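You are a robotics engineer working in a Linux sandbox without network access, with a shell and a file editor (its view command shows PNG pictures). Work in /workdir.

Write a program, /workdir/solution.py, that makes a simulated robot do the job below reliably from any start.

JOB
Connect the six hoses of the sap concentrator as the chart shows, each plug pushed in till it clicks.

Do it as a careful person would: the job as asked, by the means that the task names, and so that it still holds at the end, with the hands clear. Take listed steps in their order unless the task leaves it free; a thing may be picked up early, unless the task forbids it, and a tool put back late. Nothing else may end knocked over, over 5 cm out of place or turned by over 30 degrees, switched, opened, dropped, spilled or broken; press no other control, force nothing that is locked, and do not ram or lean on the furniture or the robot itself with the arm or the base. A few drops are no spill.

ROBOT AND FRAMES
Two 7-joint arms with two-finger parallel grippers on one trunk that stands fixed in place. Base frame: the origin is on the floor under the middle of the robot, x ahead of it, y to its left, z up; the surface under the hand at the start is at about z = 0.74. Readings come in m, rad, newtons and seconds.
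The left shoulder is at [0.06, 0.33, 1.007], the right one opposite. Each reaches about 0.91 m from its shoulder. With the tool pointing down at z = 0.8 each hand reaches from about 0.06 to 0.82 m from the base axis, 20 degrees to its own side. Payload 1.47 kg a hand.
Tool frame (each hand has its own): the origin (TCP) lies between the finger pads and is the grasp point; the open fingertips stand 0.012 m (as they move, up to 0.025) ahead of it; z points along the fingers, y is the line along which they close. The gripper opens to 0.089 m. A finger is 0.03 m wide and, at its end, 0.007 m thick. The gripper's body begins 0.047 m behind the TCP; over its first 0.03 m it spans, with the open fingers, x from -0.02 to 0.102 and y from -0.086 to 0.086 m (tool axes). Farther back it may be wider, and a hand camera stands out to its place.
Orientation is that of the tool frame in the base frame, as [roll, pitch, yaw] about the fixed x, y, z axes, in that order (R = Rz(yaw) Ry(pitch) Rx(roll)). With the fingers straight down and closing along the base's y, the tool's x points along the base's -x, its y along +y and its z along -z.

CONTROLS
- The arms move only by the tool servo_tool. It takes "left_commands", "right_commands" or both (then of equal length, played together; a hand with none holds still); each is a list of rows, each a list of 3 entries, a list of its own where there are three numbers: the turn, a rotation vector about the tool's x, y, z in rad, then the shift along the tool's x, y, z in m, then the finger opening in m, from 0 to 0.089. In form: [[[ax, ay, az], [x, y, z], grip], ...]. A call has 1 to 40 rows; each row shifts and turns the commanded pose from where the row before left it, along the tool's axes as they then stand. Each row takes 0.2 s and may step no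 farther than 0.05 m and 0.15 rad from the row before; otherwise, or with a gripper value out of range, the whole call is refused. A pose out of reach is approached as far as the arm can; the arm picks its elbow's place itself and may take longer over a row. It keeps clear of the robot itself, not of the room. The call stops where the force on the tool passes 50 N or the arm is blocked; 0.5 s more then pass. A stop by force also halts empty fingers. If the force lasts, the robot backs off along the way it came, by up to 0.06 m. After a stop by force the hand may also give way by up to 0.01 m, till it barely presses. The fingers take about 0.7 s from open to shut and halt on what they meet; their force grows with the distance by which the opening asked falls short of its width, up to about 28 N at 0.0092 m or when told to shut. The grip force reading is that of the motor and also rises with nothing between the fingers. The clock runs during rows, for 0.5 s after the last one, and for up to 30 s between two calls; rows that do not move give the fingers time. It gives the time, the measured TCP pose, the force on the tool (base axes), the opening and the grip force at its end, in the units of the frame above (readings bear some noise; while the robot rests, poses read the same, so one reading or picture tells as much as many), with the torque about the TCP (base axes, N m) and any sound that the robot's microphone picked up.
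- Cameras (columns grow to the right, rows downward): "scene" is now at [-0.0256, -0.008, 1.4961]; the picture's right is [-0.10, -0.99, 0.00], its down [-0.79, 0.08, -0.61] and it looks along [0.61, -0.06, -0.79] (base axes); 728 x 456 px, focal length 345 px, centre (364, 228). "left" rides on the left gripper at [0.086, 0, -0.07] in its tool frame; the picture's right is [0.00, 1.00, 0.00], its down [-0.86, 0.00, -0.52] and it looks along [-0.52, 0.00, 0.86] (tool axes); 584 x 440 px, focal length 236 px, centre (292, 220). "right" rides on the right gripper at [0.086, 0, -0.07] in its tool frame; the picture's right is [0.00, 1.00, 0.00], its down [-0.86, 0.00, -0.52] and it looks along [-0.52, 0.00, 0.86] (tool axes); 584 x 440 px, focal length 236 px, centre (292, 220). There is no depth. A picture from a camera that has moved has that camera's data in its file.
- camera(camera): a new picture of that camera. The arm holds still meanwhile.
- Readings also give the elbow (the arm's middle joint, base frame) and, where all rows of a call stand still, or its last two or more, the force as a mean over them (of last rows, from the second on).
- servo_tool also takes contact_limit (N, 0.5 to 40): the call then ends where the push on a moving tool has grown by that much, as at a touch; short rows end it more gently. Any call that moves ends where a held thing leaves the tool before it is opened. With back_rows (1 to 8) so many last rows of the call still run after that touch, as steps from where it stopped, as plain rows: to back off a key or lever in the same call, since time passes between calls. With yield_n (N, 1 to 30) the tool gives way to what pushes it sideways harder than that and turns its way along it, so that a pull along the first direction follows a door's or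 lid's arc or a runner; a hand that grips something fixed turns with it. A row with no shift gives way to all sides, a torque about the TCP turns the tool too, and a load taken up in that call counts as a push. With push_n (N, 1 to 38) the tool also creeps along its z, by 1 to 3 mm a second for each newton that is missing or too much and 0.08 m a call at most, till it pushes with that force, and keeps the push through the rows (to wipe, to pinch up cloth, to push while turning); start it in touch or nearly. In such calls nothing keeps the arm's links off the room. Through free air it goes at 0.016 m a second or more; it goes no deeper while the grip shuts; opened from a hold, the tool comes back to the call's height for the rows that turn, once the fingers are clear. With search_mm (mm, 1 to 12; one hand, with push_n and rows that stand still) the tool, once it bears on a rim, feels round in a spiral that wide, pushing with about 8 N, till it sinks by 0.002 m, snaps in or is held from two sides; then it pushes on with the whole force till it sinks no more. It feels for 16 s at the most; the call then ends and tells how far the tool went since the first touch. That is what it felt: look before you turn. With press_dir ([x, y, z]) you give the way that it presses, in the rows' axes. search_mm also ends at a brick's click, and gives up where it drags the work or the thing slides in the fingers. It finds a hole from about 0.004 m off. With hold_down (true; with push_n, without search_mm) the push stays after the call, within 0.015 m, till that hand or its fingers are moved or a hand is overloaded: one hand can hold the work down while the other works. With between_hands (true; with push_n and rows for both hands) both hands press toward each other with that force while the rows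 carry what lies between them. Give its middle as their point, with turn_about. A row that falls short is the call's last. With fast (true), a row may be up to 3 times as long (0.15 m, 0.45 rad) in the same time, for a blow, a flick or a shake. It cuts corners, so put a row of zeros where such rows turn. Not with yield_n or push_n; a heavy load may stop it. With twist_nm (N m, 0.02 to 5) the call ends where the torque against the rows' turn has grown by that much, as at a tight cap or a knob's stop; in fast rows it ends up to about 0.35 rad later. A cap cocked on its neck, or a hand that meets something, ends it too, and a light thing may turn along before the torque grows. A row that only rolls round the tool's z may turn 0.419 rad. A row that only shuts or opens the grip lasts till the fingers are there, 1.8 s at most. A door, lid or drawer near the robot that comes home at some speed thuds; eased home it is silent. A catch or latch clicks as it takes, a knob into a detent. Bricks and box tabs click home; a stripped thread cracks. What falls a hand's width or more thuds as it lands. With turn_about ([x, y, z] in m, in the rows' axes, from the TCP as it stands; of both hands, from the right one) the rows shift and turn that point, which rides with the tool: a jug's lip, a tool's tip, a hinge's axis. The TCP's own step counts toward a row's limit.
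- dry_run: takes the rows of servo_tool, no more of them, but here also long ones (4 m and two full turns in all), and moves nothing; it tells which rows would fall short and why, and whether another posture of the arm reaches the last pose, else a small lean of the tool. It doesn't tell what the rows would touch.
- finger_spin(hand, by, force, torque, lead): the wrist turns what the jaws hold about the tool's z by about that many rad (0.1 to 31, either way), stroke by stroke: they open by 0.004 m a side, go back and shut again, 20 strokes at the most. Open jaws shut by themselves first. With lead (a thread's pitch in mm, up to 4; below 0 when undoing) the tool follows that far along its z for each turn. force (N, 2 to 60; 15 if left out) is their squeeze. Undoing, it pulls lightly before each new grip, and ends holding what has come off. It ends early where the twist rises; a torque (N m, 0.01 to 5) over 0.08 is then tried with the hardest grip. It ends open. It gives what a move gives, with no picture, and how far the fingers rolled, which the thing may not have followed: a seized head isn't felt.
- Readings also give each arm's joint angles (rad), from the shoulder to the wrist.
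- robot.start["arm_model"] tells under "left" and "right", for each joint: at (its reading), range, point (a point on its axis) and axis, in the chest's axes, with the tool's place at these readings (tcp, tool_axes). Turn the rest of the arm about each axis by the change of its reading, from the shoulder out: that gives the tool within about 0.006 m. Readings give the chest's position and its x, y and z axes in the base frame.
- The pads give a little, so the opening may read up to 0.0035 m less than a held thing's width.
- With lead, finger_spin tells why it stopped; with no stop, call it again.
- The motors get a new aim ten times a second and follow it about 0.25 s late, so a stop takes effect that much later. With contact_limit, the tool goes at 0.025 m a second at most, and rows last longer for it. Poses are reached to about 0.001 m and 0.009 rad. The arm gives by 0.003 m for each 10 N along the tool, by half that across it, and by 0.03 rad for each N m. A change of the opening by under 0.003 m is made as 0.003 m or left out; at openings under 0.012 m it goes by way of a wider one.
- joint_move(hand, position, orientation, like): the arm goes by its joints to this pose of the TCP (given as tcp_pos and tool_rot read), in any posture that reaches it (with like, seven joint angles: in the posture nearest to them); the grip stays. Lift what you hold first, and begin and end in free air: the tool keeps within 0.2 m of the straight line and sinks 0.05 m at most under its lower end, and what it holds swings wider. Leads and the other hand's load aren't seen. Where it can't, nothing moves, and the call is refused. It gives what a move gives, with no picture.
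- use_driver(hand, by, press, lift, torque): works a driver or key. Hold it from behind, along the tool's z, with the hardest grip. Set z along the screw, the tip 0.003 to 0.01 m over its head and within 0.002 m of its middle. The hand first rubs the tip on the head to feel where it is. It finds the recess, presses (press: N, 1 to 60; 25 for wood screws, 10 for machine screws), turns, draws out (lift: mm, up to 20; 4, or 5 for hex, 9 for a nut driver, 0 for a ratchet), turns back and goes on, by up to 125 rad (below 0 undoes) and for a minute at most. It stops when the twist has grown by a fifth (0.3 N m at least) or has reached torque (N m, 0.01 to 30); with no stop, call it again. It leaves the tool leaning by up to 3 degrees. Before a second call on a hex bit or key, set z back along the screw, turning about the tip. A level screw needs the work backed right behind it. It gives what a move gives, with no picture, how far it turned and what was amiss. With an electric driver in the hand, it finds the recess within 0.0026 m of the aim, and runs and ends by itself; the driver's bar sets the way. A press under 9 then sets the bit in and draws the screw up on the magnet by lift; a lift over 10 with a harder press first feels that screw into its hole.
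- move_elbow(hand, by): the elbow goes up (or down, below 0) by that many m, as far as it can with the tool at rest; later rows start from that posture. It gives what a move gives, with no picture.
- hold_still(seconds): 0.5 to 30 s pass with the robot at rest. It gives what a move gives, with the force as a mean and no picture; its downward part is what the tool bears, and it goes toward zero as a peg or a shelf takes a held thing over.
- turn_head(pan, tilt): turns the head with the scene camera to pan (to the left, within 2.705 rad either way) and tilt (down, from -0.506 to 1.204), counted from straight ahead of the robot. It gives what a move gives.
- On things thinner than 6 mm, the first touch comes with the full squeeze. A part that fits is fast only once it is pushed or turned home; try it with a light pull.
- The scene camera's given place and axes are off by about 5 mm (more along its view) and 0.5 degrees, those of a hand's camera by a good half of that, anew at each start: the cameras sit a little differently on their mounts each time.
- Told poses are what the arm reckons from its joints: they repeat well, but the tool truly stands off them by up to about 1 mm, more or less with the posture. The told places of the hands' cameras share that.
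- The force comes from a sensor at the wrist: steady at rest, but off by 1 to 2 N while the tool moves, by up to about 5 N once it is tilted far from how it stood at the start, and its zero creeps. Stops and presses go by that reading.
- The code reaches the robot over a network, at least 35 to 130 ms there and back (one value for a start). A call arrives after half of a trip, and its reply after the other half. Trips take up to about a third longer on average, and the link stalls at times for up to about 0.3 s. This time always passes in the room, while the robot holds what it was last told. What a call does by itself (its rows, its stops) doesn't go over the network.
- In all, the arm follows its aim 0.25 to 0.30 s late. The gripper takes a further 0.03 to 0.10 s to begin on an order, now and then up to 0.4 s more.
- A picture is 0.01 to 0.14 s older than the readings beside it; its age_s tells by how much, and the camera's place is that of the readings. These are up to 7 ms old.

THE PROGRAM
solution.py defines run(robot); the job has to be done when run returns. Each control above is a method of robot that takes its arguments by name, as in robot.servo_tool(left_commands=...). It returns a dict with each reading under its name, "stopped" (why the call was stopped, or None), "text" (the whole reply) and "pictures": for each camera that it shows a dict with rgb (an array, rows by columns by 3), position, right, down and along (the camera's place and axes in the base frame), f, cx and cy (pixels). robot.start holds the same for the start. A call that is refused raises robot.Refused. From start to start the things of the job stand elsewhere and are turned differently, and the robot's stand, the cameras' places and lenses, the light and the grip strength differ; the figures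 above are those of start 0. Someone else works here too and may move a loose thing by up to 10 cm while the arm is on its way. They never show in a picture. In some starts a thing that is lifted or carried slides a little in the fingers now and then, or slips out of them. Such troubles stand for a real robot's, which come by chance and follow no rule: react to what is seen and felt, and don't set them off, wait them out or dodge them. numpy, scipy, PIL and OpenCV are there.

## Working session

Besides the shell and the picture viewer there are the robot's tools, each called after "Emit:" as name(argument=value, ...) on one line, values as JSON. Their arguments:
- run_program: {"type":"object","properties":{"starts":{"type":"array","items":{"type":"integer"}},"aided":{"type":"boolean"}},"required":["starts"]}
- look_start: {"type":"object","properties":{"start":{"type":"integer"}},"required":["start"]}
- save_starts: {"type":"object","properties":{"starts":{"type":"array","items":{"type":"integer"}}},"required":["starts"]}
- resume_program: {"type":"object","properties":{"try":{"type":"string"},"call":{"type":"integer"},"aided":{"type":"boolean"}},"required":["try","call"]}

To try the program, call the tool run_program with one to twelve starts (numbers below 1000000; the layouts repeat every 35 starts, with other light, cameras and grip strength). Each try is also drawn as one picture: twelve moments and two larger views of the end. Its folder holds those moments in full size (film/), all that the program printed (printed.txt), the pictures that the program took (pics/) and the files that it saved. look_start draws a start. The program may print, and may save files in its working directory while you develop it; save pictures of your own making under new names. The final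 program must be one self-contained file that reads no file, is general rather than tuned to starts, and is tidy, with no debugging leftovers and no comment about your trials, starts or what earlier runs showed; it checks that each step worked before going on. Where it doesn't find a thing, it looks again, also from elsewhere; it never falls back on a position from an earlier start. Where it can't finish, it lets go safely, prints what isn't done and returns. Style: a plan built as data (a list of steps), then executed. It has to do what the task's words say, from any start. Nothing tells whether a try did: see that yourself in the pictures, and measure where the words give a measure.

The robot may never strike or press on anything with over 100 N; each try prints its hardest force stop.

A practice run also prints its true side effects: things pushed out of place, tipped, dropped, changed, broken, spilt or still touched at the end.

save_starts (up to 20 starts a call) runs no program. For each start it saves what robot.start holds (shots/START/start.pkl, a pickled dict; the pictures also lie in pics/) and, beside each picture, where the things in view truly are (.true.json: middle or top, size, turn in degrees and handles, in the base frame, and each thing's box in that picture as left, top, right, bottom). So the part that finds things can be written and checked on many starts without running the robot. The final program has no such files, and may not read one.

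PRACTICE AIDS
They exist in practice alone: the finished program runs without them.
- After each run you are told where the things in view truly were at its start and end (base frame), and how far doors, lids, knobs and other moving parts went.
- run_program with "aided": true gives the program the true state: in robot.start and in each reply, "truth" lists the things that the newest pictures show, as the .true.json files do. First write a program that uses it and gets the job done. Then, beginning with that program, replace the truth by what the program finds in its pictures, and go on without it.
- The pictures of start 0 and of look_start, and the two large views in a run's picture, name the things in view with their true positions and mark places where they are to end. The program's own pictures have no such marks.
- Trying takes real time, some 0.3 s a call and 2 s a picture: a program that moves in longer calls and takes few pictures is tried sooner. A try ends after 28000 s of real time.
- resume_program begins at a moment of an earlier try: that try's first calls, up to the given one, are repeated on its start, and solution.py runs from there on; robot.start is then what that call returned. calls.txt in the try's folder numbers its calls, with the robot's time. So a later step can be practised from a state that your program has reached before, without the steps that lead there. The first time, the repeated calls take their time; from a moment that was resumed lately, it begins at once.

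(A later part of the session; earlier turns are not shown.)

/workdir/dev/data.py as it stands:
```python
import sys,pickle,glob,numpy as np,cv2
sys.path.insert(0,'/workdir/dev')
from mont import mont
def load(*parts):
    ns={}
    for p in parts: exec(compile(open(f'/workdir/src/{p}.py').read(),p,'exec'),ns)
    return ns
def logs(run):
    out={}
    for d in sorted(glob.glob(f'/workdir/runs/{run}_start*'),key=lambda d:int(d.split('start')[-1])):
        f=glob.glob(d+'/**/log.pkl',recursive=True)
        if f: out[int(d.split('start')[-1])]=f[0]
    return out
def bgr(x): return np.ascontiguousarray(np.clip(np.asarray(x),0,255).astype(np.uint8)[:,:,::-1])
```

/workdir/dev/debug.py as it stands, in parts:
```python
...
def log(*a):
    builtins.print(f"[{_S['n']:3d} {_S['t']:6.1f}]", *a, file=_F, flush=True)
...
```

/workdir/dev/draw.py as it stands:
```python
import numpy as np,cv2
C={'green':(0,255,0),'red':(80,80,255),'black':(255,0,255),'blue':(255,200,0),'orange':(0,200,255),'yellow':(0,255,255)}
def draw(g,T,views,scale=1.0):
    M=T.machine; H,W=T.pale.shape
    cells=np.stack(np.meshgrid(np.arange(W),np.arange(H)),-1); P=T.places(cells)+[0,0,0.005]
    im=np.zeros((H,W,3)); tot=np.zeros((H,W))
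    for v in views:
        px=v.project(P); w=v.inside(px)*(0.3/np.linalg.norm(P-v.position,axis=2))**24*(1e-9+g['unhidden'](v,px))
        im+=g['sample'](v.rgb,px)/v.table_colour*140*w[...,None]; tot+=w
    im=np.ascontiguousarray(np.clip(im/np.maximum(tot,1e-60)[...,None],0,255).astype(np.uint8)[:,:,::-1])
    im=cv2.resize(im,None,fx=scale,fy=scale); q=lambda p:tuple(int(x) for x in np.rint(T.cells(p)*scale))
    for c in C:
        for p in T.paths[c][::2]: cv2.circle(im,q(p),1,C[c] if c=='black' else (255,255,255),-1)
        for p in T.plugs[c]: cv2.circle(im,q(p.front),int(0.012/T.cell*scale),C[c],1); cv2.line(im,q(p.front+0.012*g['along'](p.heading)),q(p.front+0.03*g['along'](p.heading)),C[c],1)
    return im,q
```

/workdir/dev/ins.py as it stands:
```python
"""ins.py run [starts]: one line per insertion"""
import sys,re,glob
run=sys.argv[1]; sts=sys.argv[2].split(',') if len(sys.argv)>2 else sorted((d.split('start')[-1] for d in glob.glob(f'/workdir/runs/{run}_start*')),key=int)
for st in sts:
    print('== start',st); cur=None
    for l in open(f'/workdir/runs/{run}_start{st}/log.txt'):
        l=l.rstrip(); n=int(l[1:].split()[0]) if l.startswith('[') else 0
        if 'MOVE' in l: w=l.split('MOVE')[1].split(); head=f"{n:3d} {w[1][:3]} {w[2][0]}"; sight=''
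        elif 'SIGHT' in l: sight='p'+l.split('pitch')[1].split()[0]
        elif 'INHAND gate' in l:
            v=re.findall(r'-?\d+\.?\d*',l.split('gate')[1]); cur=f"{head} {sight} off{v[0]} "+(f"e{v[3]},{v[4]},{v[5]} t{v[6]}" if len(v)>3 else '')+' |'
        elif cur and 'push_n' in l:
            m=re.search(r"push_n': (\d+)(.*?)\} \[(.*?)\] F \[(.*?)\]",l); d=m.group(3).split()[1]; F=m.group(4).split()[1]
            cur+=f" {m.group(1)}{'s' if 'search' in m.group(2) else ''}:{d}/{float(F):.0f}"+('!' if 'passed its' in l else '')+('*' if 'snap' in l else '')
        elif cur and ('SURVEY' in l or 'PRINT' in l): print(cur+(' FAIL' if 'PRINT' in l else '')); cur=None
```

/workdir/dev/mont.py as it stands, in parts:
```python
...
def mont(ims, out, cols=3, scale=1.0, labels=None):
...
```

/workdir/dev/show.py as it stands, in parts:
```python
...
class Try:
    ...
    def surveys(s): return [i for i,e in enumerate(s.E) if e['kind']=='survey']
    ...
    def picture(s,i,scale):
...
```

Emit:
run_program(starts=[1,4,14,16,31,33,34,32], aided=true)

```text
start 1: the program ran to its end; ended at 1090 s after 480 calls; force stops 0; side effects: none; picture: runs/026_start1/film.png
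truly, at the start (base frame, m): green hose middle [0.542, -0.002, 0.744]; green hose plug middle [0.564, 0.185, 0.747], turned -5.0 degrees; green hose plug middle [0.521, -0.189, 0.747], turned -6.0 degrees; red hose middle [0.539, -0.63, 0.744]; red hose plug middle [0.556, -0.443, 0.747], turned -7.0 degrees; red hose plug middle [0.536, -0.818, 0.747], turned 4.0 degrees; black hose middle [0.421, -0.083, 0.744]; black hose plug middle [0.417, 0.106, 0.747], turned 2.0 degrees; black hose plug middle [0.425, -0.271, 0.747], turned 2.0 degrees; blue hose middle [0.437, -0.533, 0.744]; blue hose plug middle [0.451, -0.346, 0.747], turned 0.0 degrees; blue hose plug middle [0.401, -0.716, 0.747], turned -16.0 degrees; orange hose middle [0.593, -0.157, 0.744]; orange hose plug middle [0.617, 0.03, 0.747], turned -5.0 degrees; orange hose plug middle [0.569, -0.344, 0.747], turned -5.0 degrees; yellow hose middle [0.486, -0.559, 0.744]
truly, at the end (base frame, m): green hose middle [0.543, -0.069, 0.78]; green hose plug middle [0.64, 0.04, 0.796], turned -83.0 degrees; green hose plug middle [0.607, -0.192, 0.796], turned -171.0 degrees; red hose middle [0.523, -0.133, 0.783]; red hose plug middle [0.625, -0.064, 0.796], turned 54.0 degrees; red hose plug middle [0.601, -0.242, 0.796], turned 159.0 degrees; black hose middle [0.517, -0.204, 0.78]; black hose plug middle [0.591, -0.311, 0.796], turned 82.0 degrees; black hose plug middle [0.618, -0.113, 0.796], turned -122.0 degrees; blue hose middle [0.488, -0.466, 0.788]; blue hose plug middle [0.584, -0.361, 0.796], turned -3.0 degrees; blue hose plug middle [0.551, -0.598, 0.796], turned -173.0 degrees; orange hose middle [0.49, -0.537, 0.787]; orange hose plug middle [0.577, -0.411, 0.796], turned 18.0 degrees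; orange hose plug middle [0.54, -0.681, 0.796], turned -167.0 degrees; yellow hose middle [0.471, -0.6, 0.779]
seated 12 moves 16 wall 2838

start 4: the program ran to its end; ended at 1135 s after 521 calls; force stops 0; side effects: none; picture: runs/026_start4/film.png
truly, at the start (base frame, m): green hose middle [0.605, 0.128, 0.745]; green hose plug middle [0.599, 0.316, 0.747], turned -92.0 degrees; green hose plug middle [0.614, -0.061, 0.747], turned 95.0 degrees; red hose middle [0.547, -0.144, 0.745]; red hose plug middle [0.618, 0.03, 0.747], turned -111.0 degrees; red hose plug middle [0.483, -0.323, 0.747], turned -7.0 degrees; black hose middle [0.411, 0.146, 0.744]; black hose plug middle [0.467, 0.326, 0.747], turned -16.0 degrees; black hose plug middle [0.355, -0.034, 0.747], turned -16.0 degrees; blue hose middle [0.393, -0.288, 0.744]; blue hose plug middle [0.396, -0.1, 0.747], turned 1.0 degrees; blue hose plug middle [0.391, -0.477, 0.747], turned 1.0 degrees; orange hose middle [0.631, 0.342, 0.744]; orange hose plug middle [0.696, 0.519, 0.747], turned -18.0 degrees; orange hose plug middle [0.566, 0.165, 0.747], turned -18.0 degrees; yellow hose middle [0.565, -0.132, 0.747]
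truly, at the end (base frame, m): green hose middle [0.578, 0.266, 0.781]; green hose plug middle [0.646, 0.145, 0.796], turned -9.0 degrees; green hose plug middle [0.67, 0.378, 0.796], turned 87.0 degrees; red hose middle [0.561, 0.2, 0.778]; red hose plug middle [0.66, 0.274, 0.796], turned -7.0 degrees; red hose plug middle [0.641, 0.095, 0.796], turned 98.0 degrees; black hose middle [0.556, 0.128, 0.782]; black hose plug middle [0.654, 0.224, 0.796], turned -144.0 degrees; black hose plug middle [0.634, 0.025, 0.796], turned -122.0 degrees; blue hose middle [0.54, -0.132, 0.778]; blue hose plug middle [0.604, -0.263, 0.796], turned 43.0 degrees; blue hose plug middle [0.629, -0.025, 0.796], turned -132.0 degrees; orange hose middle [0.541, -0.206, 0.783]; orange hose plug middle [0.596, -0.346, 0.796], turned 22.0 degrees; orange hose plug middle [0.624, -0.075, 0.796], turned 172.0 degrees; yellow hose middle [0.523, -0.27, 0.783]
seated 12 moves 17 wall 3015

start 14: the program ran to its end; ended at 1032 s after 507 calls; force stops 0; side effects: none; picture: runs/026_start14/film.png
truly, at the start (base frame, m): green hose middle [0.429, 0.195, 0.746]; green hose plug middle [0.364, 0.371, 0.747], turned 13.0 degrees; green hose plug middle [0.531, 0.039, 0.747], turned -48.0 degrees; red hose middle [0.619, -0.308, 0.747]; red hose plug middle [0.58, -0.125, 0.747], turned 29.0 degrees; red hose plug middle [0.607, -0.492, 0.747], turned -104.0 degrees; black hose middle [0.328, 0.009, 0.744]; black hose plug middle [0.302, 0.196, 0.747], turned 9.0 degrees; black hose plug middle [0.353, -0.178, 0.747], turned 9.0 degrees; blue hose middle [0.487, -0.423, 0.744]; blue hose plug middle [0.426, -0.245, 0.747], turned 21.0 degrees; blue hose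 plug middle [0.548, -0.601, 0.747], turned 20.0 degrees; orange hose middle [0.469, 0.106, 0.744]; orange hose plug middle [0.447, 0.292, 0.747], turned 10.0 degrees; orange hose plug middle [0.484, -0.082, 0.747], turned 6.0 degrees; yellow hose middle [0.618, -0.357, 0.744]
truly, at the end (base frame, m): green hose middle [0.495, 0.169, 0.779]; green hose plug middle [0.558, 0.299, 0.796], turned -38.0 degrees; green hose plug middle [0.59, 0.066, 0.796], turned -84.0 degrees; red hose middle [0.494, 0.1, 0.777]; red hose plug middle [0.596, 0.017, 0.796], turned 75.0 degrees; red hose plug middle [0.572, 0.195, 0.796], turned 101.0 degrees; black hose middle [0.506, 0.03, 0.78]; black hose plug middle [0.579, 0.146, 0.796], turned -59.0 degrees; black hose plug middle [0.606, -0.053, 0.796], turned -83.0 degrees; blue hose middle [0.549, -0.228, 0.785]; blue hose plug middle [0.645, -0.34, 0.796], turned 56.0 degrees; blue hose plug middle [0.613, -0.102, 0.796], turned -152.0 degrees; orange hose middle [0.569, -0.298, 0.79]; orange hose plug middle [0.619, -0.152, 0.796], turned 22.0 degrees; orange hose plug middle [0.656, -0.422, 0.796], turned 132.0 degrees; yellow hose middle [0.567, -0.362, 0.779]
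seated 12 moves 17 wall 2714

start 16: the program ran to its end; ended at 1078 s after 476 calls; force stops 0; side effects: none; picture: runs/026_start16/film.png
truly, at the start (base frame, m): green hose middle [0.426, 0.157, 0.747]; green hose plug middle [0.36, 0.324, 0.747], turned -51.0 degrees; green hose plug middle [0.436, -0.029, 0.747], turned -3.0 degrees; red hose middle [0.639, -0.369, 0.744]; red hose plug middle [0.625, -0.181, 0.747], turned 6.0 degrees; red hose plug middle [0.654, -0.557, 0.747], turned 6.0 degrees; black hose middle [0.46, 0.228, 0.747]; black hose plug middle [0.49, 0.41, 0.747], turned -18.0 degrees; black hose plug middle [0.501, 0.053, 0.747], turned -61.0 degrees; blue hose middle [0.534, -0.392, 0.744]; blue hose plug middle [0.553, -0.204, 0.747], turned -4.0 degrees; blue hose plug middle [0.514, -0.579, 0.747], turned -5.0 degrees; orange hose middle [0.567, 0.156, 0.744]; orange hose plug middle [0.545, 0.344, 0.747], turned 9.0 degrees; orange hose plug middle [0.589, -0.031, 0.747], turned 9.0 degrees; yellow hose middle [0.518, -0.301, 0.744]
truly, at the end (base frame, m): green hose middle [0.53, 0.206, 0.785]; green hose plug middle [0.621, 0.1, 0.796], turned -62.0 degrees; green hose plug middle [0.6, 0.334, 0.796], turned 96.0 degrees; red hose middle [0.527, 0.139, 0.779]; red hose plug middle [0.61, 0.23, 0.796], turned 17.0 degrees; red hose plug middle [0.626, 0.05, 0.796], turned -92.0 degrees; black hose middle [0.535, 0.066, 0.784]; black hose plug middle [0.614, 0.18, 0.796], turned -84.0 degrees; black hose plug middle [0.631, -0.019, 0.796], turned -108.0 degrees; blue hose middle [0.57, -0.192, 0.78]; blue hose plug middle [0.659, -0.308, 0.796], turned 62.0 degrees; blue hose plug middle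 [0.637, -0.069, 0.796], turned -93.0 degrees; orange hose middle [0.586, -0.263, 0.787]; orange hose plug middle [0.667, -0.391, 0.796], turned 61.0 degrees; orange hose plug middle [0.642, -0.119, 0.796], turned -113.0 degrees; yellow hose middle [0.581, -0.326, 0.782]
seated 12 moves 15 wall 2811

start 31: the program ran to its end; ended at 1002 s after 451 calls; force stops 0; side effects: none; picture: runs/026_start31/film.png
truly, at the start (base frame, m): green hose middle [0.51, 0.042, 0.744]; green hose plug middle [0.483, 0.229, 0.747], turned 9.0 degrees; green hose plug middle [0.537, -0.145, 0.747], turned 9.0 degrees; red hose middle [0.487, -0.355, 0.744]; red hose plug middle [0.489, -0.167, 0.747], turned 1.0 degrees; red hose plug middle [0.486, -0.544, 0.747], turned 1.0 degrees; black hose middle [0.352, 0.1, 0.744]; black hose plug middle [0.372, 0.288, 0.747], turned -5.0 degrees; black hose plug middle [0.333, -0.087, 0.747], turned -5.0 degrees; blue hose middle [0.36, -0.352, 0.744]; blue hose plug middle [0.368, -0.164, 0.747], turned -1.0 degrees; blue hose plug middle [0.353, -0.54, 0.747], turned -1.0 degrees; orange hose middle [0.614, 0.104, 0.744]; orange hose plug middle [0.632, 0.292, 0.747], turned -3.0 degrees; orange hose plug middle [0.597, -0.083, 0.747], turned -3.0 degrees; yellow hose middle [0.536, -0.407, 0.744]
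truly, at the end (base frame, m): green hose middle [0.548, 0.154, 0.779]; green hose plug middle [0.619, 0.034, 0.796], turned -58.0 degrees; green hose plug middle [0.636, 0.269, 0.796], turned 92.0 degrees; red hose middle [0.532, 0.087, 0.777]; red hose plug middle [0.615, -0.016, 0.796], turned 75.0 degrees; red hose plug middle [0.628, 0.164, 0.796], turned 89.0 degrees; black hose middle [0.529, 0.017, 0.78]; black hose plug middle [0.625, 0.114, 0.796], turned -71.0 degrees; black hose plug middle [0.61, -0.085, 0.796], turned -96.0 degrees; blue hose middle [0.519, -0.246, 0.784]; blue hose plug middle [0.589, -0.375, 0.796], turned -110.0 degrees; blue hose plug middle [0.607, -0.135, 0.796], turned -113.0 degrees; orange hose middle [0.523, -0.318, 0.79]; orange hose plug middle [0.583, -0.457, 0.796], turned 49.0 degrees; orange hose plug middle [0.603, -0.185, 0.796], turned -106.0 degrees; yellow hose middle [0.51, -0.38, 0.778]
seated 12 moves 14 wall 2638

start 33: the program ran to its end; ended at 1002 s after 475 calls; force stops 0; side effects: none; picture: runs/026_start33/film.png
truly, at the start (base frame, m): green hose middle [0.397, 0.215, 0.744]; green hose plug middle [0.419, 0.402, 0.747], turned -6.0 degrees; green hose plug middle [0.375, 0.028, 0.747], turned -6.0 degrees; red hose middle [0.457, -0.353, 0.744]; red hose plug middle [0.439, -0.165, 0.747], turned 8.0 degrees; red hose plug middle [0.476, -0.541, 0.747], turned 7.0 degrees; black hose middle [0.324, 0.201, 0.744]; black hose plug middle [0.359, 0.386, 0.747], turned -10.0 degrees; black hose plug middle [0.288, 0.016, 0.747], turned -10.0 degrees; blue hose middle [0.368, -0.263, 0.744]; blue hose plug middle [0.438, -0.088, 0.747], turned -24.0 degrees; blue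 hose plug middle [0.299, -0.439, 0.747], turned -22.0 degrees; orange hose middle [0.532, 0.114, 0.744]; orange hose plug middle [0.547, 0.302, 0.747], turned -2.0 degrees; orange hose plug middle [0.519, -0.074, 0.747], turned -2.0 degrees; yellow hose middle [0.389, -0.333, 0.746]
truly, at the end (base frame, m): green hose middle [0.482, 0.194, 0.781]; green hose plug middle [0.572, 0.308, 0.796], turned -37.0 degrees; green hose plug middle [0.553, 0.074, 0.796], turned -95.0 degrees; red hose middle [0.467, 0.128, 0.779]; red hose plug middle [0.564, 0.203, 0.796], turned 15.0 degrees; red hose plug middle [0.549, 0.024, 0.796], turned -126.0 degrees; black hose middle [0.463, 0.056, 0.783]; black hose plug middle [0.56, 0.153, 0.796], turned -18.0 degrees; black hose plug middle [0.544, -0.046, 0.796], turned -172.0 degrees; blue hose middle [0.45, -0.207, 0.787]; blue hose plug middle [0.54, -0.096, 0.796], turned -94.0 degrees; blue hose plug middle [0.52, -0.335, 0.796], turned -102.0 degrees; orange hose middle [0.455, -0.277, 0.787]; orange hose plug middle [0.535, -0.146, 0.796], turned -71.0 degrees; orange hose plug middle [0.514, -0.418, 0.796], turned 95.0 degrees; yellow hose middle [0.44, -0.342, 0.777]
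seated 12 moves 16 wall 2702

start 34: the program ran to its end; ended at 1131 s after 510 calls; force stops 0; side effects: none; picture: runs/026_start34/film.png
truly, at the start (base frame, m): green hose middle [0.487, 0.081, 0.746]; green hose plug middle [0.387, 0.24, 0.747], turned -31.0 degrees; green hose plug middle [0.569, -0.088, 0.747], turned 30.0 degrees; red hose middle [0.625, -0.418, 0.744]; red hose plug middle [0.584, -0.235, 0.747], turned 6.0 degrees; red hose plug middle [0.669, -0.6, 0.747], turned 17.0 degrees; black hose middle [0.455, 0.109, 0.744]; black hose plug middle [0.447, 0.297, 0.747], turned 2.0 degrees; black hose plug middle [0.465, -0.079, 0.747], turned 2.0 degrees; blue hose middle [0.519, -0.532, 0.744]; blue hose plug middle [0.549, -0.346, 0.747], turned -7.0 degrees; blue hose plug middle [0.489, -0.718, 0.747], turned -8.0 degrees; orange hose middle [0.583, 0.095, 0.744]; orange hose plug middle [0.557, 0.282, 0.747], turned 10.0 degrees; orange hose plug middle [0.61, -0.091, 0.747], turned 10.0 degrees; yellow hose middle [0.615, -0.554, 0.745]
truly, at the end (base frame, m): green hose middle [0.522, 0.035, 0.782]; green hose plug middle [0.59, 0.164, 0.796], turned 96.0 degrees; green hose plug middle [0.615, -0.07, 0.796], turned -166.0 degrees; red hose middle [0.521, -0.034, 0.776]; red hose plug middle [0.621, -0.12, 0.796], turned 55.0 degrees; red hose plug middle [0.602, 0.059, 0.796], turned 97.0 degrees; black hose middle [0.529, -0.103, 0.783]; black hose plug middle [0.607, 0.01, 0.796], turned -75.0 degrees; black hose plug middle [0.628, -0.189, 0.796], turned -86.0 degrees; blue hose middle [0.566, -0.363, 0.785]; blue hose plug middle [0.659, -0.477, 0.796], turned -51.0 degrees; blue hose plug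 middle [0.633, -0.239, 0.796], turned -112.0 degrees; orange hose middle [0.584, -0.433, 0.791]; orange hose plug middle [0.667, -0.56, 0.796], turned -46.0 degrees; orange hose plug middle [0.639, -0.289, 0.796], turned -146.0 degrees; yellow hose middle [0.581, -0.498, 0.78]
seated 12 moves 17 wall 3065

start 32: the program ran to its end; ended at 1099 s after 524 calls; force stops 0; side effects: none; picture: runs/026_start32/film.png
truly, at the start (base frame, m): green hose middle [0.542, 0.166, 0.744]; green hose plug middle [0.466, 0.339, 0.747], turned 25.0 degrees; green hose plug middle [0.623, -0.004, 0.747], turned 25.0 degrees; red hose middle [0.568, -0.195, 0.744]; red hose plug middle [0.582, -0.008, 0.747], turned -1.0 degrees; red hose plug middle [0.571, -0.384, 0.747], turned 11.0 degrees; black hose middle [0.409, 0.203, 0.744]; black hose plug middle [0.42, 0.391, 0.747], turned -2.0 degrees; black hose plug middle [0.397, 0.015, 0.747], turned -3.0 degrees; blue hose middle [0.534, -0.407, 0.744]; blue hose plug middle [0.451, -0.239, 0.747], turned 34.0 degrees; blue hose plug middle [0.596, -0.584, 0.747], turned 12.0 degrees; orange hose middle [0.58, 0.243, 0.746]; orange hose plug middle [0.633, 0.423, 0.747], turned -4.0 degrees; orange hose plug middle [0.524, 0.063, 0.747], turned -104.0 degrees; yellow hose middle [0.521, -0.329, 0.747]
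truly, at the end (base frame, m): green hose middle [0.56, 0.172, 0.781]; green hose plug middle [0.651, 0.067, 0.796], turned -49.0 degrees; green hose plug middle [0.629, 0.301, 0.796], turned 96.0 degrees; red hose middle [0.556, 0.105, 0.78]; red hose plug middle [0.639, 0.196, 0.796], turned -60.0 degrees; red hose plug middle [0.655, 0.017, 0.796], turned -73.0 degrees; black hose middle [0.564, 0.033, 0.783]; black hose plug middle [0.643, 0.146, 0.796], turned 2.0 degrees; black hose plug middle [0.662, -0.053, 0.796], turned -146.0 degrees; blue hose middle [0.598, -0.225, 0.782]; blue hose plug middle [0.689, -0.341, 0.796], turned 14.0 degrees; blue hose plug middle [0.666, -0.103, 0.796], turned -95.0 degrees; orange hose middle [0.616, -0.295, 0.783]; orange hose plug middle [0.695, -0.424, 0.796], turned -36.0 degrees; orange hose plug middle [0.671, -0.152, 0.796], turned -92.0 degrees; yellow hose middle [0.608, -0.361, 0.786]
seated 12 moves 17 wall 2940
```

```bash
cd /workdir; mkdir -p bak/src_026 && cp src/*.py bak/src_026/; cat > dev/sum.sh <<'E'
#!/bin/bash
for d in /workdir/runs/$1_start*; do echo "== ${d##*start}: $(grep -E 'MOVE (shift|rake)' $d/log.txt | sed 's/\[ */[/' | awk '{printf "%s:%s-%s ", substr($1,2), $4, substr($5,1,3)}')"; grep -E "PRINT|AGAIN|FLUSH|Traceback|Error|REFUSED|thud|passed its" $d/log.txt | grep -v "All six" | sed 's/  */ /g' | cut -c1-150; done
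E
chmod +x dev/sum.sh; dev/sum.sh 026; python dev/ins.py 026 | grep -E "30:|10s|==" | cut -c1-150
```

```text
== 1: 24:shift-yel 48:rake-red 59:rake-ora 217:shift-gre 
[257 564.9] AGAIN left sap tank out
[270 591.8] FLUSH True
[330 727.6] AGAIN right membrane feed
[339 741.5] FLUSH False
[339 741.5] PRINT black hose: the plug in membrane feed did not click
[348 768.4] AGAIN right membrane feed
== 14: 24:shift-yel 48:rake-red 89:shift-gre 225:shift-yel 244:shift-yel 
[290 582.2] AGAIN right sweet tank in
[302 607.6] FLUSH True
[446 920.6] AGAIN left filter out
[454 933.1] FLUSH False
[454 933.1] PRINT black hose: the plug in filter out did not click
[491 1004.0] AGAIN left filter out
== 16: 24:shift-red 48:rake-ora 409:shift-yel 
[204 484.8] AGAIN right membrane sweet
[218 512.7] FLUSH True
[394 890.5] AGAIN right sweet tank in
[403 904.2] FLUSH False
[403 904.2] PRINT yellow hose: the plug in sweet tank in did not click
[460 1043.2] AGAIN right sweet tank in
== 31: 25:shift-yel 49:rake-ora 
[112 238.4] AGAIN left sap tank out
[126 265.3] FLUSH True
[300 675.5] AGAIN right water tank in
[309 688.7] FLUSH False
[309 688.7] PRINT blue hose: the plug in water tank in did not click
[318 708.0] AGAIN right water tank in
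== 32: 309:shift-yel 330:shift-yel 350:shift-yel 369:shift-yel 388:shift-yel 
[195 434.6] AGAIN right pump out
[208 461.5] FLUSH True
[294 654.0] AGAIN right valve out
[303 667.6] FLUSH False
[303 667.6] PRINT yellow hose: the plug in valve out did not click
[408 848.8] PRINT the yellow hose is put off
[415 860.1] AGAIN right valve out
== 33: 25:rake-ora 67:shift-gre 144:shift-red 234:shift-yel 
[217 443.0] AGAIN right sweet tank in
[229 467.8] FLUSH True
[329 707.9] AGAIN right valve in
[338 720.6] FLUSH False
[338 720.6] PRINT orange hose: the plug in valve in did not click
[347 741.2] AGAIN right valve in
== 34: 25:rake-ora 36:shift-ora 55:rake-red 
[210 465.4] AGAIN right water tank in
[224 492.7] FLUSH True
[343 760.6] AGAIN right pump in
[347 765.4] PRINT green hose: the plug in pump in did not click
[376 830.6] AGAIN left sap tank out
[471 1038.2] PRINT black hose: the pin did not find its socket
== 4: 25:shift-ora 49:shift-yel 69:shift-gre 292:shift-red 
[259 540.4] AGAIN right valve in
[271 566.2] FLUSH True
[286 587.7] PRINT red hose: the fingers did not meet the table where they should
[457 1003.2] AGAIN left filter out
[466 1016.7] FLUSH False
[466 1016.7] PRINT black hose: the plug in filter out did not click
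[506 1101.8] AGAIN left filter out
== start 1
236 gre l p0.0 off-20.5 e-0.5,-0.5,-1.3 t90 | 10:35.6/6 16:29./15 22:24.4/21* 1:25.2/4 1:25.3/1 16:28.7/16 22:27.8/21 26:27.1/25 30:25.6/30 34:23.5/33
306 bla r p6.5 off-17.6 e-0.9,0.1,1.7 t84 | 10:37.9/8 10s:32./7 12:28.4/11 1:28.7/2 12:25.9/10 1:25.8/2 FAIL
== start 4
236 ora r p-3.2 off-21.9 e-1.4,-0.3,-1.2 t93 | 10:36.2/6 16:29.9/15 22:24.7/19* 1:26.1/4 1:26.1/1 16:28./17 22:27.5/21 26:26.2/25 30:25./29 34:22.8/33
373 yel r p8.5 off-16.6  | 10:37.5/8 10s:31.7/8 16:26.6/14 22:23.8/22 26:19.5/28* 1:20.5/4 1:20.6/1
405 yel r p3.7 off-19.  | 10:40.2/8 10s:34.7/8 16:27.9/15 22:26.7/21 26:22.4/25* 1:23.3/4 1:23.3/0
== start 14
268 yel r p0.0 off-20.4  | 10:35.8/6 16:29.4/14 22:28.6/23 26:23.9/25* 1:24.7/4 1:24.8/1 16:28.2/18 22:27.4/22 26:26.2/25 30:24.2/28 34:20.1/32 1:20.1
== start 16
178 ora r p0.0 off-19.6 e-1.2,-1.4,-2.7 t90 | 10:34.6/5 16:28.6/17 22:27.6/22 26:23.5/26* 1:24.3/4 1:24.4/2 16:28.4/16 22:28.1/21 26:26.9/26 30:25.7/2
== start 31
 90 gre l p0.0 off-20.4 e0.,0.4,-1.6 t90 | 10:35.1/6 16:28.3/15 22:27.4/21 26:22.9/26* 1:23.8/4 1:23.9/1 16:28.8/16 22:28./23 26:26.9/26 30:25.3/28 34
131 red r p0.0 off-20.7 e-0.7,-0.1,-1.4 t90 | 10:40.6/7 10s:35./8 16:28.7/15 22:27.5/22 26:22.9/26* 1:23.6/4 1:23.7/1
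224 yel r p8.3 off-17.6  | 10:34.6/7 10s:28.7/8 16:23./15 22:16.9/22* 1:17.3/4 1:17.3/0
== start 32
172 red r p0.0 off-20.2 e-1.2,0.4,-0.4 t90 | 10:32./4 16:28./14 22:23.4/22* 1:24./4 1:24.1/1 16:28.5/15 22:27.6/20 26:26.8/26 30:25.4/30 34:23.7/33 1:
== start 33
 36 gre l p0.0 off-20.1 e-1.,0.3,-0.2 t90 | 10:36.7/5 10s:30./7 16:28.4/15 22:27.6/21 26:23.2/27* 1:23.9/4 1:23.9/2
193 yel r p0.0 off-20.1  | 10:32.4/5 16:28.4/14 22:23.8/23* 1:24.3/3 1:24.3/1 16:27.9/15 22:27.4/22 26:26.6/26 30:25.3/30 34:22.9/34 1:23./5 1:22.9/1
== start 34
 96 yel r p7.8 off-18.  | 10:36.4/8 10s:30.9/8 16:28.3/13 22:18.7/18* 1:19.5/3 1:19.5/1
184 blu r p0.0 off-20.8 e0.3,1.,-0.7 t90 | 10:34.3/6 16:27.8/16 22:26.7/22 26:22.3/27* 1:23.3/4 1:23.4/2 16:28.6/16 22:27.8/22 26:27./27 30:25.7/29 34
288 ora r p5.1 off-18.3 e-0.1,0.8,1.3 t85 | 10:37.9/8 10s:32./8 16:26.6/17 22:24.1/21 26:19.4/26* 1:20.4/4 1:20.4/1
448 bla r p3.8 off-18.4 e-0.1,0.4,1.5 t86 | 10:37.8/7 10s:37.8/9 1:38.5/2 FAIL
```

View /workdir/runs/026_start14/film.png

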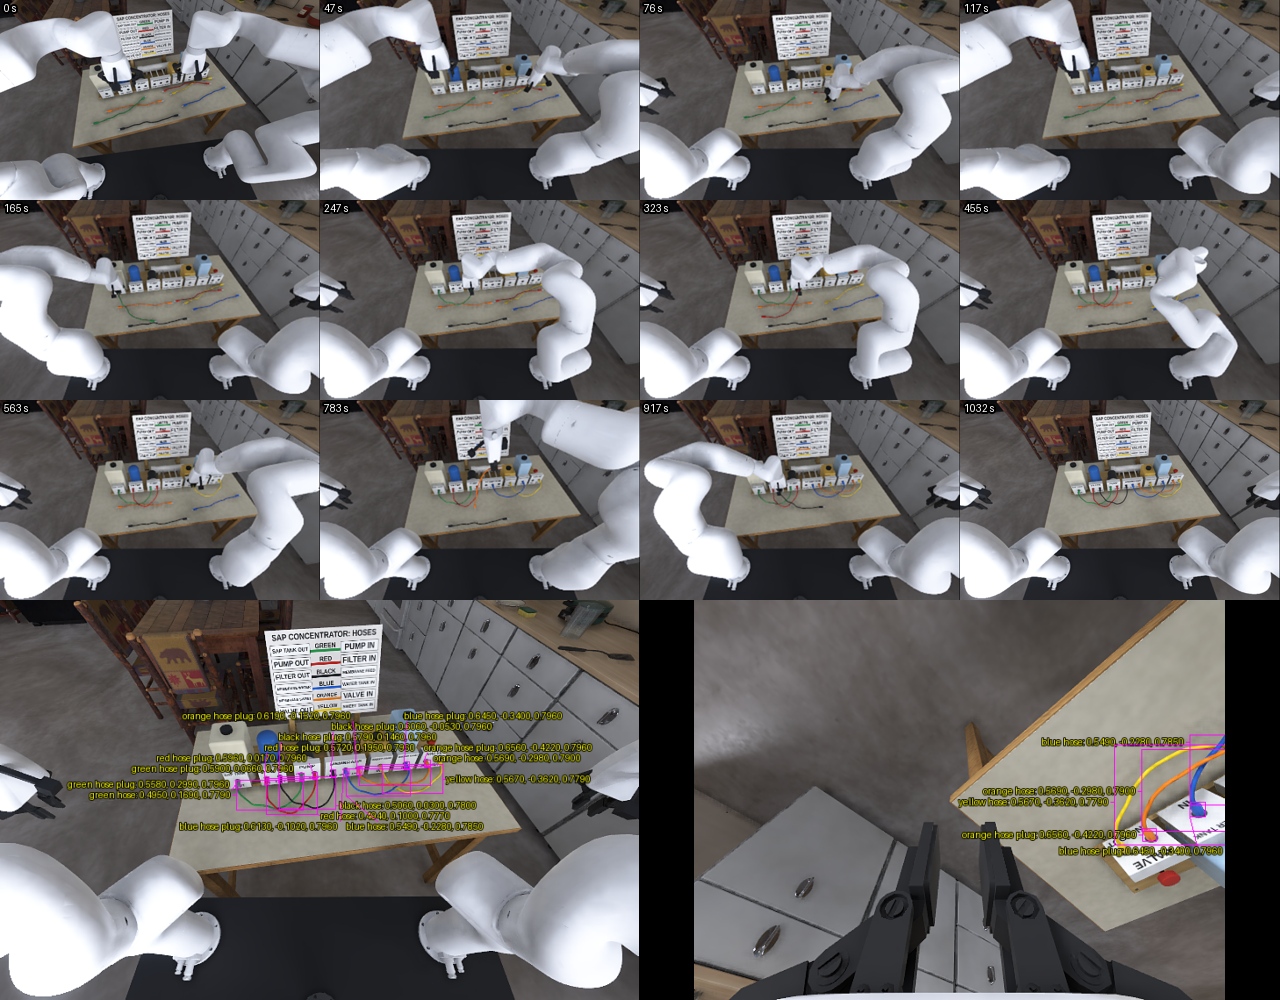

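```bash
cd /workdir && grep -h "SIGHT" runs/02[456]_start*/log.txt | grep err | sed 's/.*pitch //' | awk '{print $1, $NF}' | sort -n | uniq -c | awk '{printf "%s/%s x%s; ", $2,$3,$1}'; echo; p(){ awk -v a=$2 -v b=$3 '{n=substr($0,2,3)+0} n>=a&&n<=b' runs/026_start$1/log.txt | cut -c1-150 | sed 's/  */ /g'; echo; }; p 34 338 354; p 32 300 410 | grep -E "MOVE|SURVEY"; python - <<'E'
import sys; sys.path.insert(0,'dev')
from show import *
ims=[]
for st,a,b in (('32',265,435),('14',190,270),('4',270,320),('34',345,360)):
    t=Try('026',st); ims+=[t.picture(i,0.44) for i in t.surveys() if a<=t.E[i]['n']<=b]
h=max(i.shape[0] for i in ims); w=max(i.shape[1] for i in ims)
mont([cv2.resize(i,(w,h)) for i in ims],'/workdir/tmp/m0.png',3)
E
```

```text
-12.8/79 x1; -11.3/79 x1; -11.3/80 x1; -10.9/81 x1; -10.8/81 x1; -10.7/79 x1; -10.2/81 x1; -9.8/80 x1; -9.4/84 x1; -9.3/80 x1; -6.0/85 x1; -4.8/90 x1; -4.3/90 x1; -4.1/85 x1; -4.1/90 x1; -3.4/90 x1; -3.3/87 x1; -3.3/90 x1; -3.2/90 x3; -3.1/90 x2; 0.0/87 x2; 0.0/88 x1; 0.0/89 x4; 0.0/90 x189; 3.8/90 x1; 5.1/90 x1; 5.2/90 x1; 6.1/90 x1; 6.5/90 x2; 6.8/90 x1; 9.2/90 x1; 
[338 751.0] servo r 9 {'contact_limit': 6} [235.3 46.2 75.9] F [ 0.1 0.9 -0.4] w 14.0
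[339 751.8] servo r 1 [235.4 46. 75.8] F [ 0.8 1. -0.8] w 14.0
[340 753.6] servo r 6 {'push_n': 10} [234.9 35.5 75.9] F [0.9 5.7 1.5] w 14.0
[341 756.7] servo r 12 {'push_n': 12} [235.4 34.3 76.1] F [ 1.2 12.6 1.9] w 14.0
[342 759.3] servo r 10 {'push_n': 1} [235.8 35.5 76. ] F [-0.1 2.5 -2.3] w 14.0
[343 760.6] servo r 2 [235.4 35.8 76.2] F [ 0.7 0.8 -0.6] w 22.0
[343 760.6] AGAIN right pump in
[344 762.0] servo r 4 {'contact_limit': 6} [234.4 28.9 73.5] F [ 0.3 0.5 -0.5] w 22.0
[345 762.9] servo r 1 [234.7 28.8 73.5] F [ 0.3 0.7 -0.4] w 22.0
[346 764.1] servo r 2 [235. 28.7 73.5] F [ 0.2 0.6 -0.4] w 0.0
[347 765.4] servo r 2 [235. 28.7 73.5] F [ 0.2 0.7 -0.4] w 22.0
[347 765.4] PRINT green hose: the plug in pump in did not click
[348 766.6] servo r 2 [235. 28.7 73.5] F [ 0.2 0.7 -0.4] w 30.0
[349 768.8] servo r 8 [259.4 97.1 309.3] F [ 0. 0.5 -0.7] w 30.0
[350 775.7] joint r 0 [660.2 165.4 350.5] F [-0.1 0.7 -0.6] w 30.0
[351 779.0] joint l 0 [ 99.1 165. 350.8] F [0.4 0.2 0.2] w 22.4
[353 779.0] SURVEY 8 gre2/67 red0/39 bla2/66 blu0/75 ora0/76 yel0/72
[353 779.0] MOVE plug_in green left cost 1.00 sap tank out over 0.023 [-0.003 0.246 0.027] w 152 -> [-0. 0.058 0.105] w 26
[354 781.3] joint r 0 [726.5 397.1 310.2] F [-0.1 0.9 -0.3] w 30.0

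[309 675.8] SURVEY 8 valve out gre0/71 red0/76 bla0/56 blu2/51 ora0/72 yel1/67
[309 675.8] MOVE shift yellow right cost 1.42 None over 0.100 [0.603 0.201 0.025] w 106 -> [0.563 0.14 0.04 ] w 101
[330 713.7] SURVEY 8 valve out gre0/70 red0/76 bla0/55 blu2/54 ora0/71 yel1/67
[330 713.7] MOVE shift yellow right cost 1.51 None over 0.100 [0.564 0.141 0.025] w 91 -> [0.564 0.11 0.04 ] w 91
[350 746.6] SURVEY 8 valve out gre0/70 red0/76 bla0/56 blu2/67 ora0/71 yel1/67
[350 746.6] MOVE shift yellow right cost 2.81 None over 0.190 [0.654 0.123 0.025] w 103 -> [0.654 0.11 0.04 ] w 128
[369 782.0] SURVEY 8 valve out gre0/71 red0/76 bla0/56 blu2/67 ora0/72 yel1/67
[369 782.0] MOVE shift yellow right cost 1.86 None over 0.120 [0.599 0.137 0.025] w 76 -> [0.599 0.17 0.04 ] w 101
[388 815.0] SURVEY 8 valve out gre0/70 red0/76 bla0/56 blu2/67 ora0/76 yel1/67
[388 815.0] MOVE shift yellow right cost 1.04 None over 0.050 [0.543 0.146 0.025] w 57 -> [0.543 0.2 0.04 ] w 82
[408 848.8] SURVEY 8 valve out gre0/70 red0/76 bla0/55 blu2/67 ora0/71 yel1/67
```

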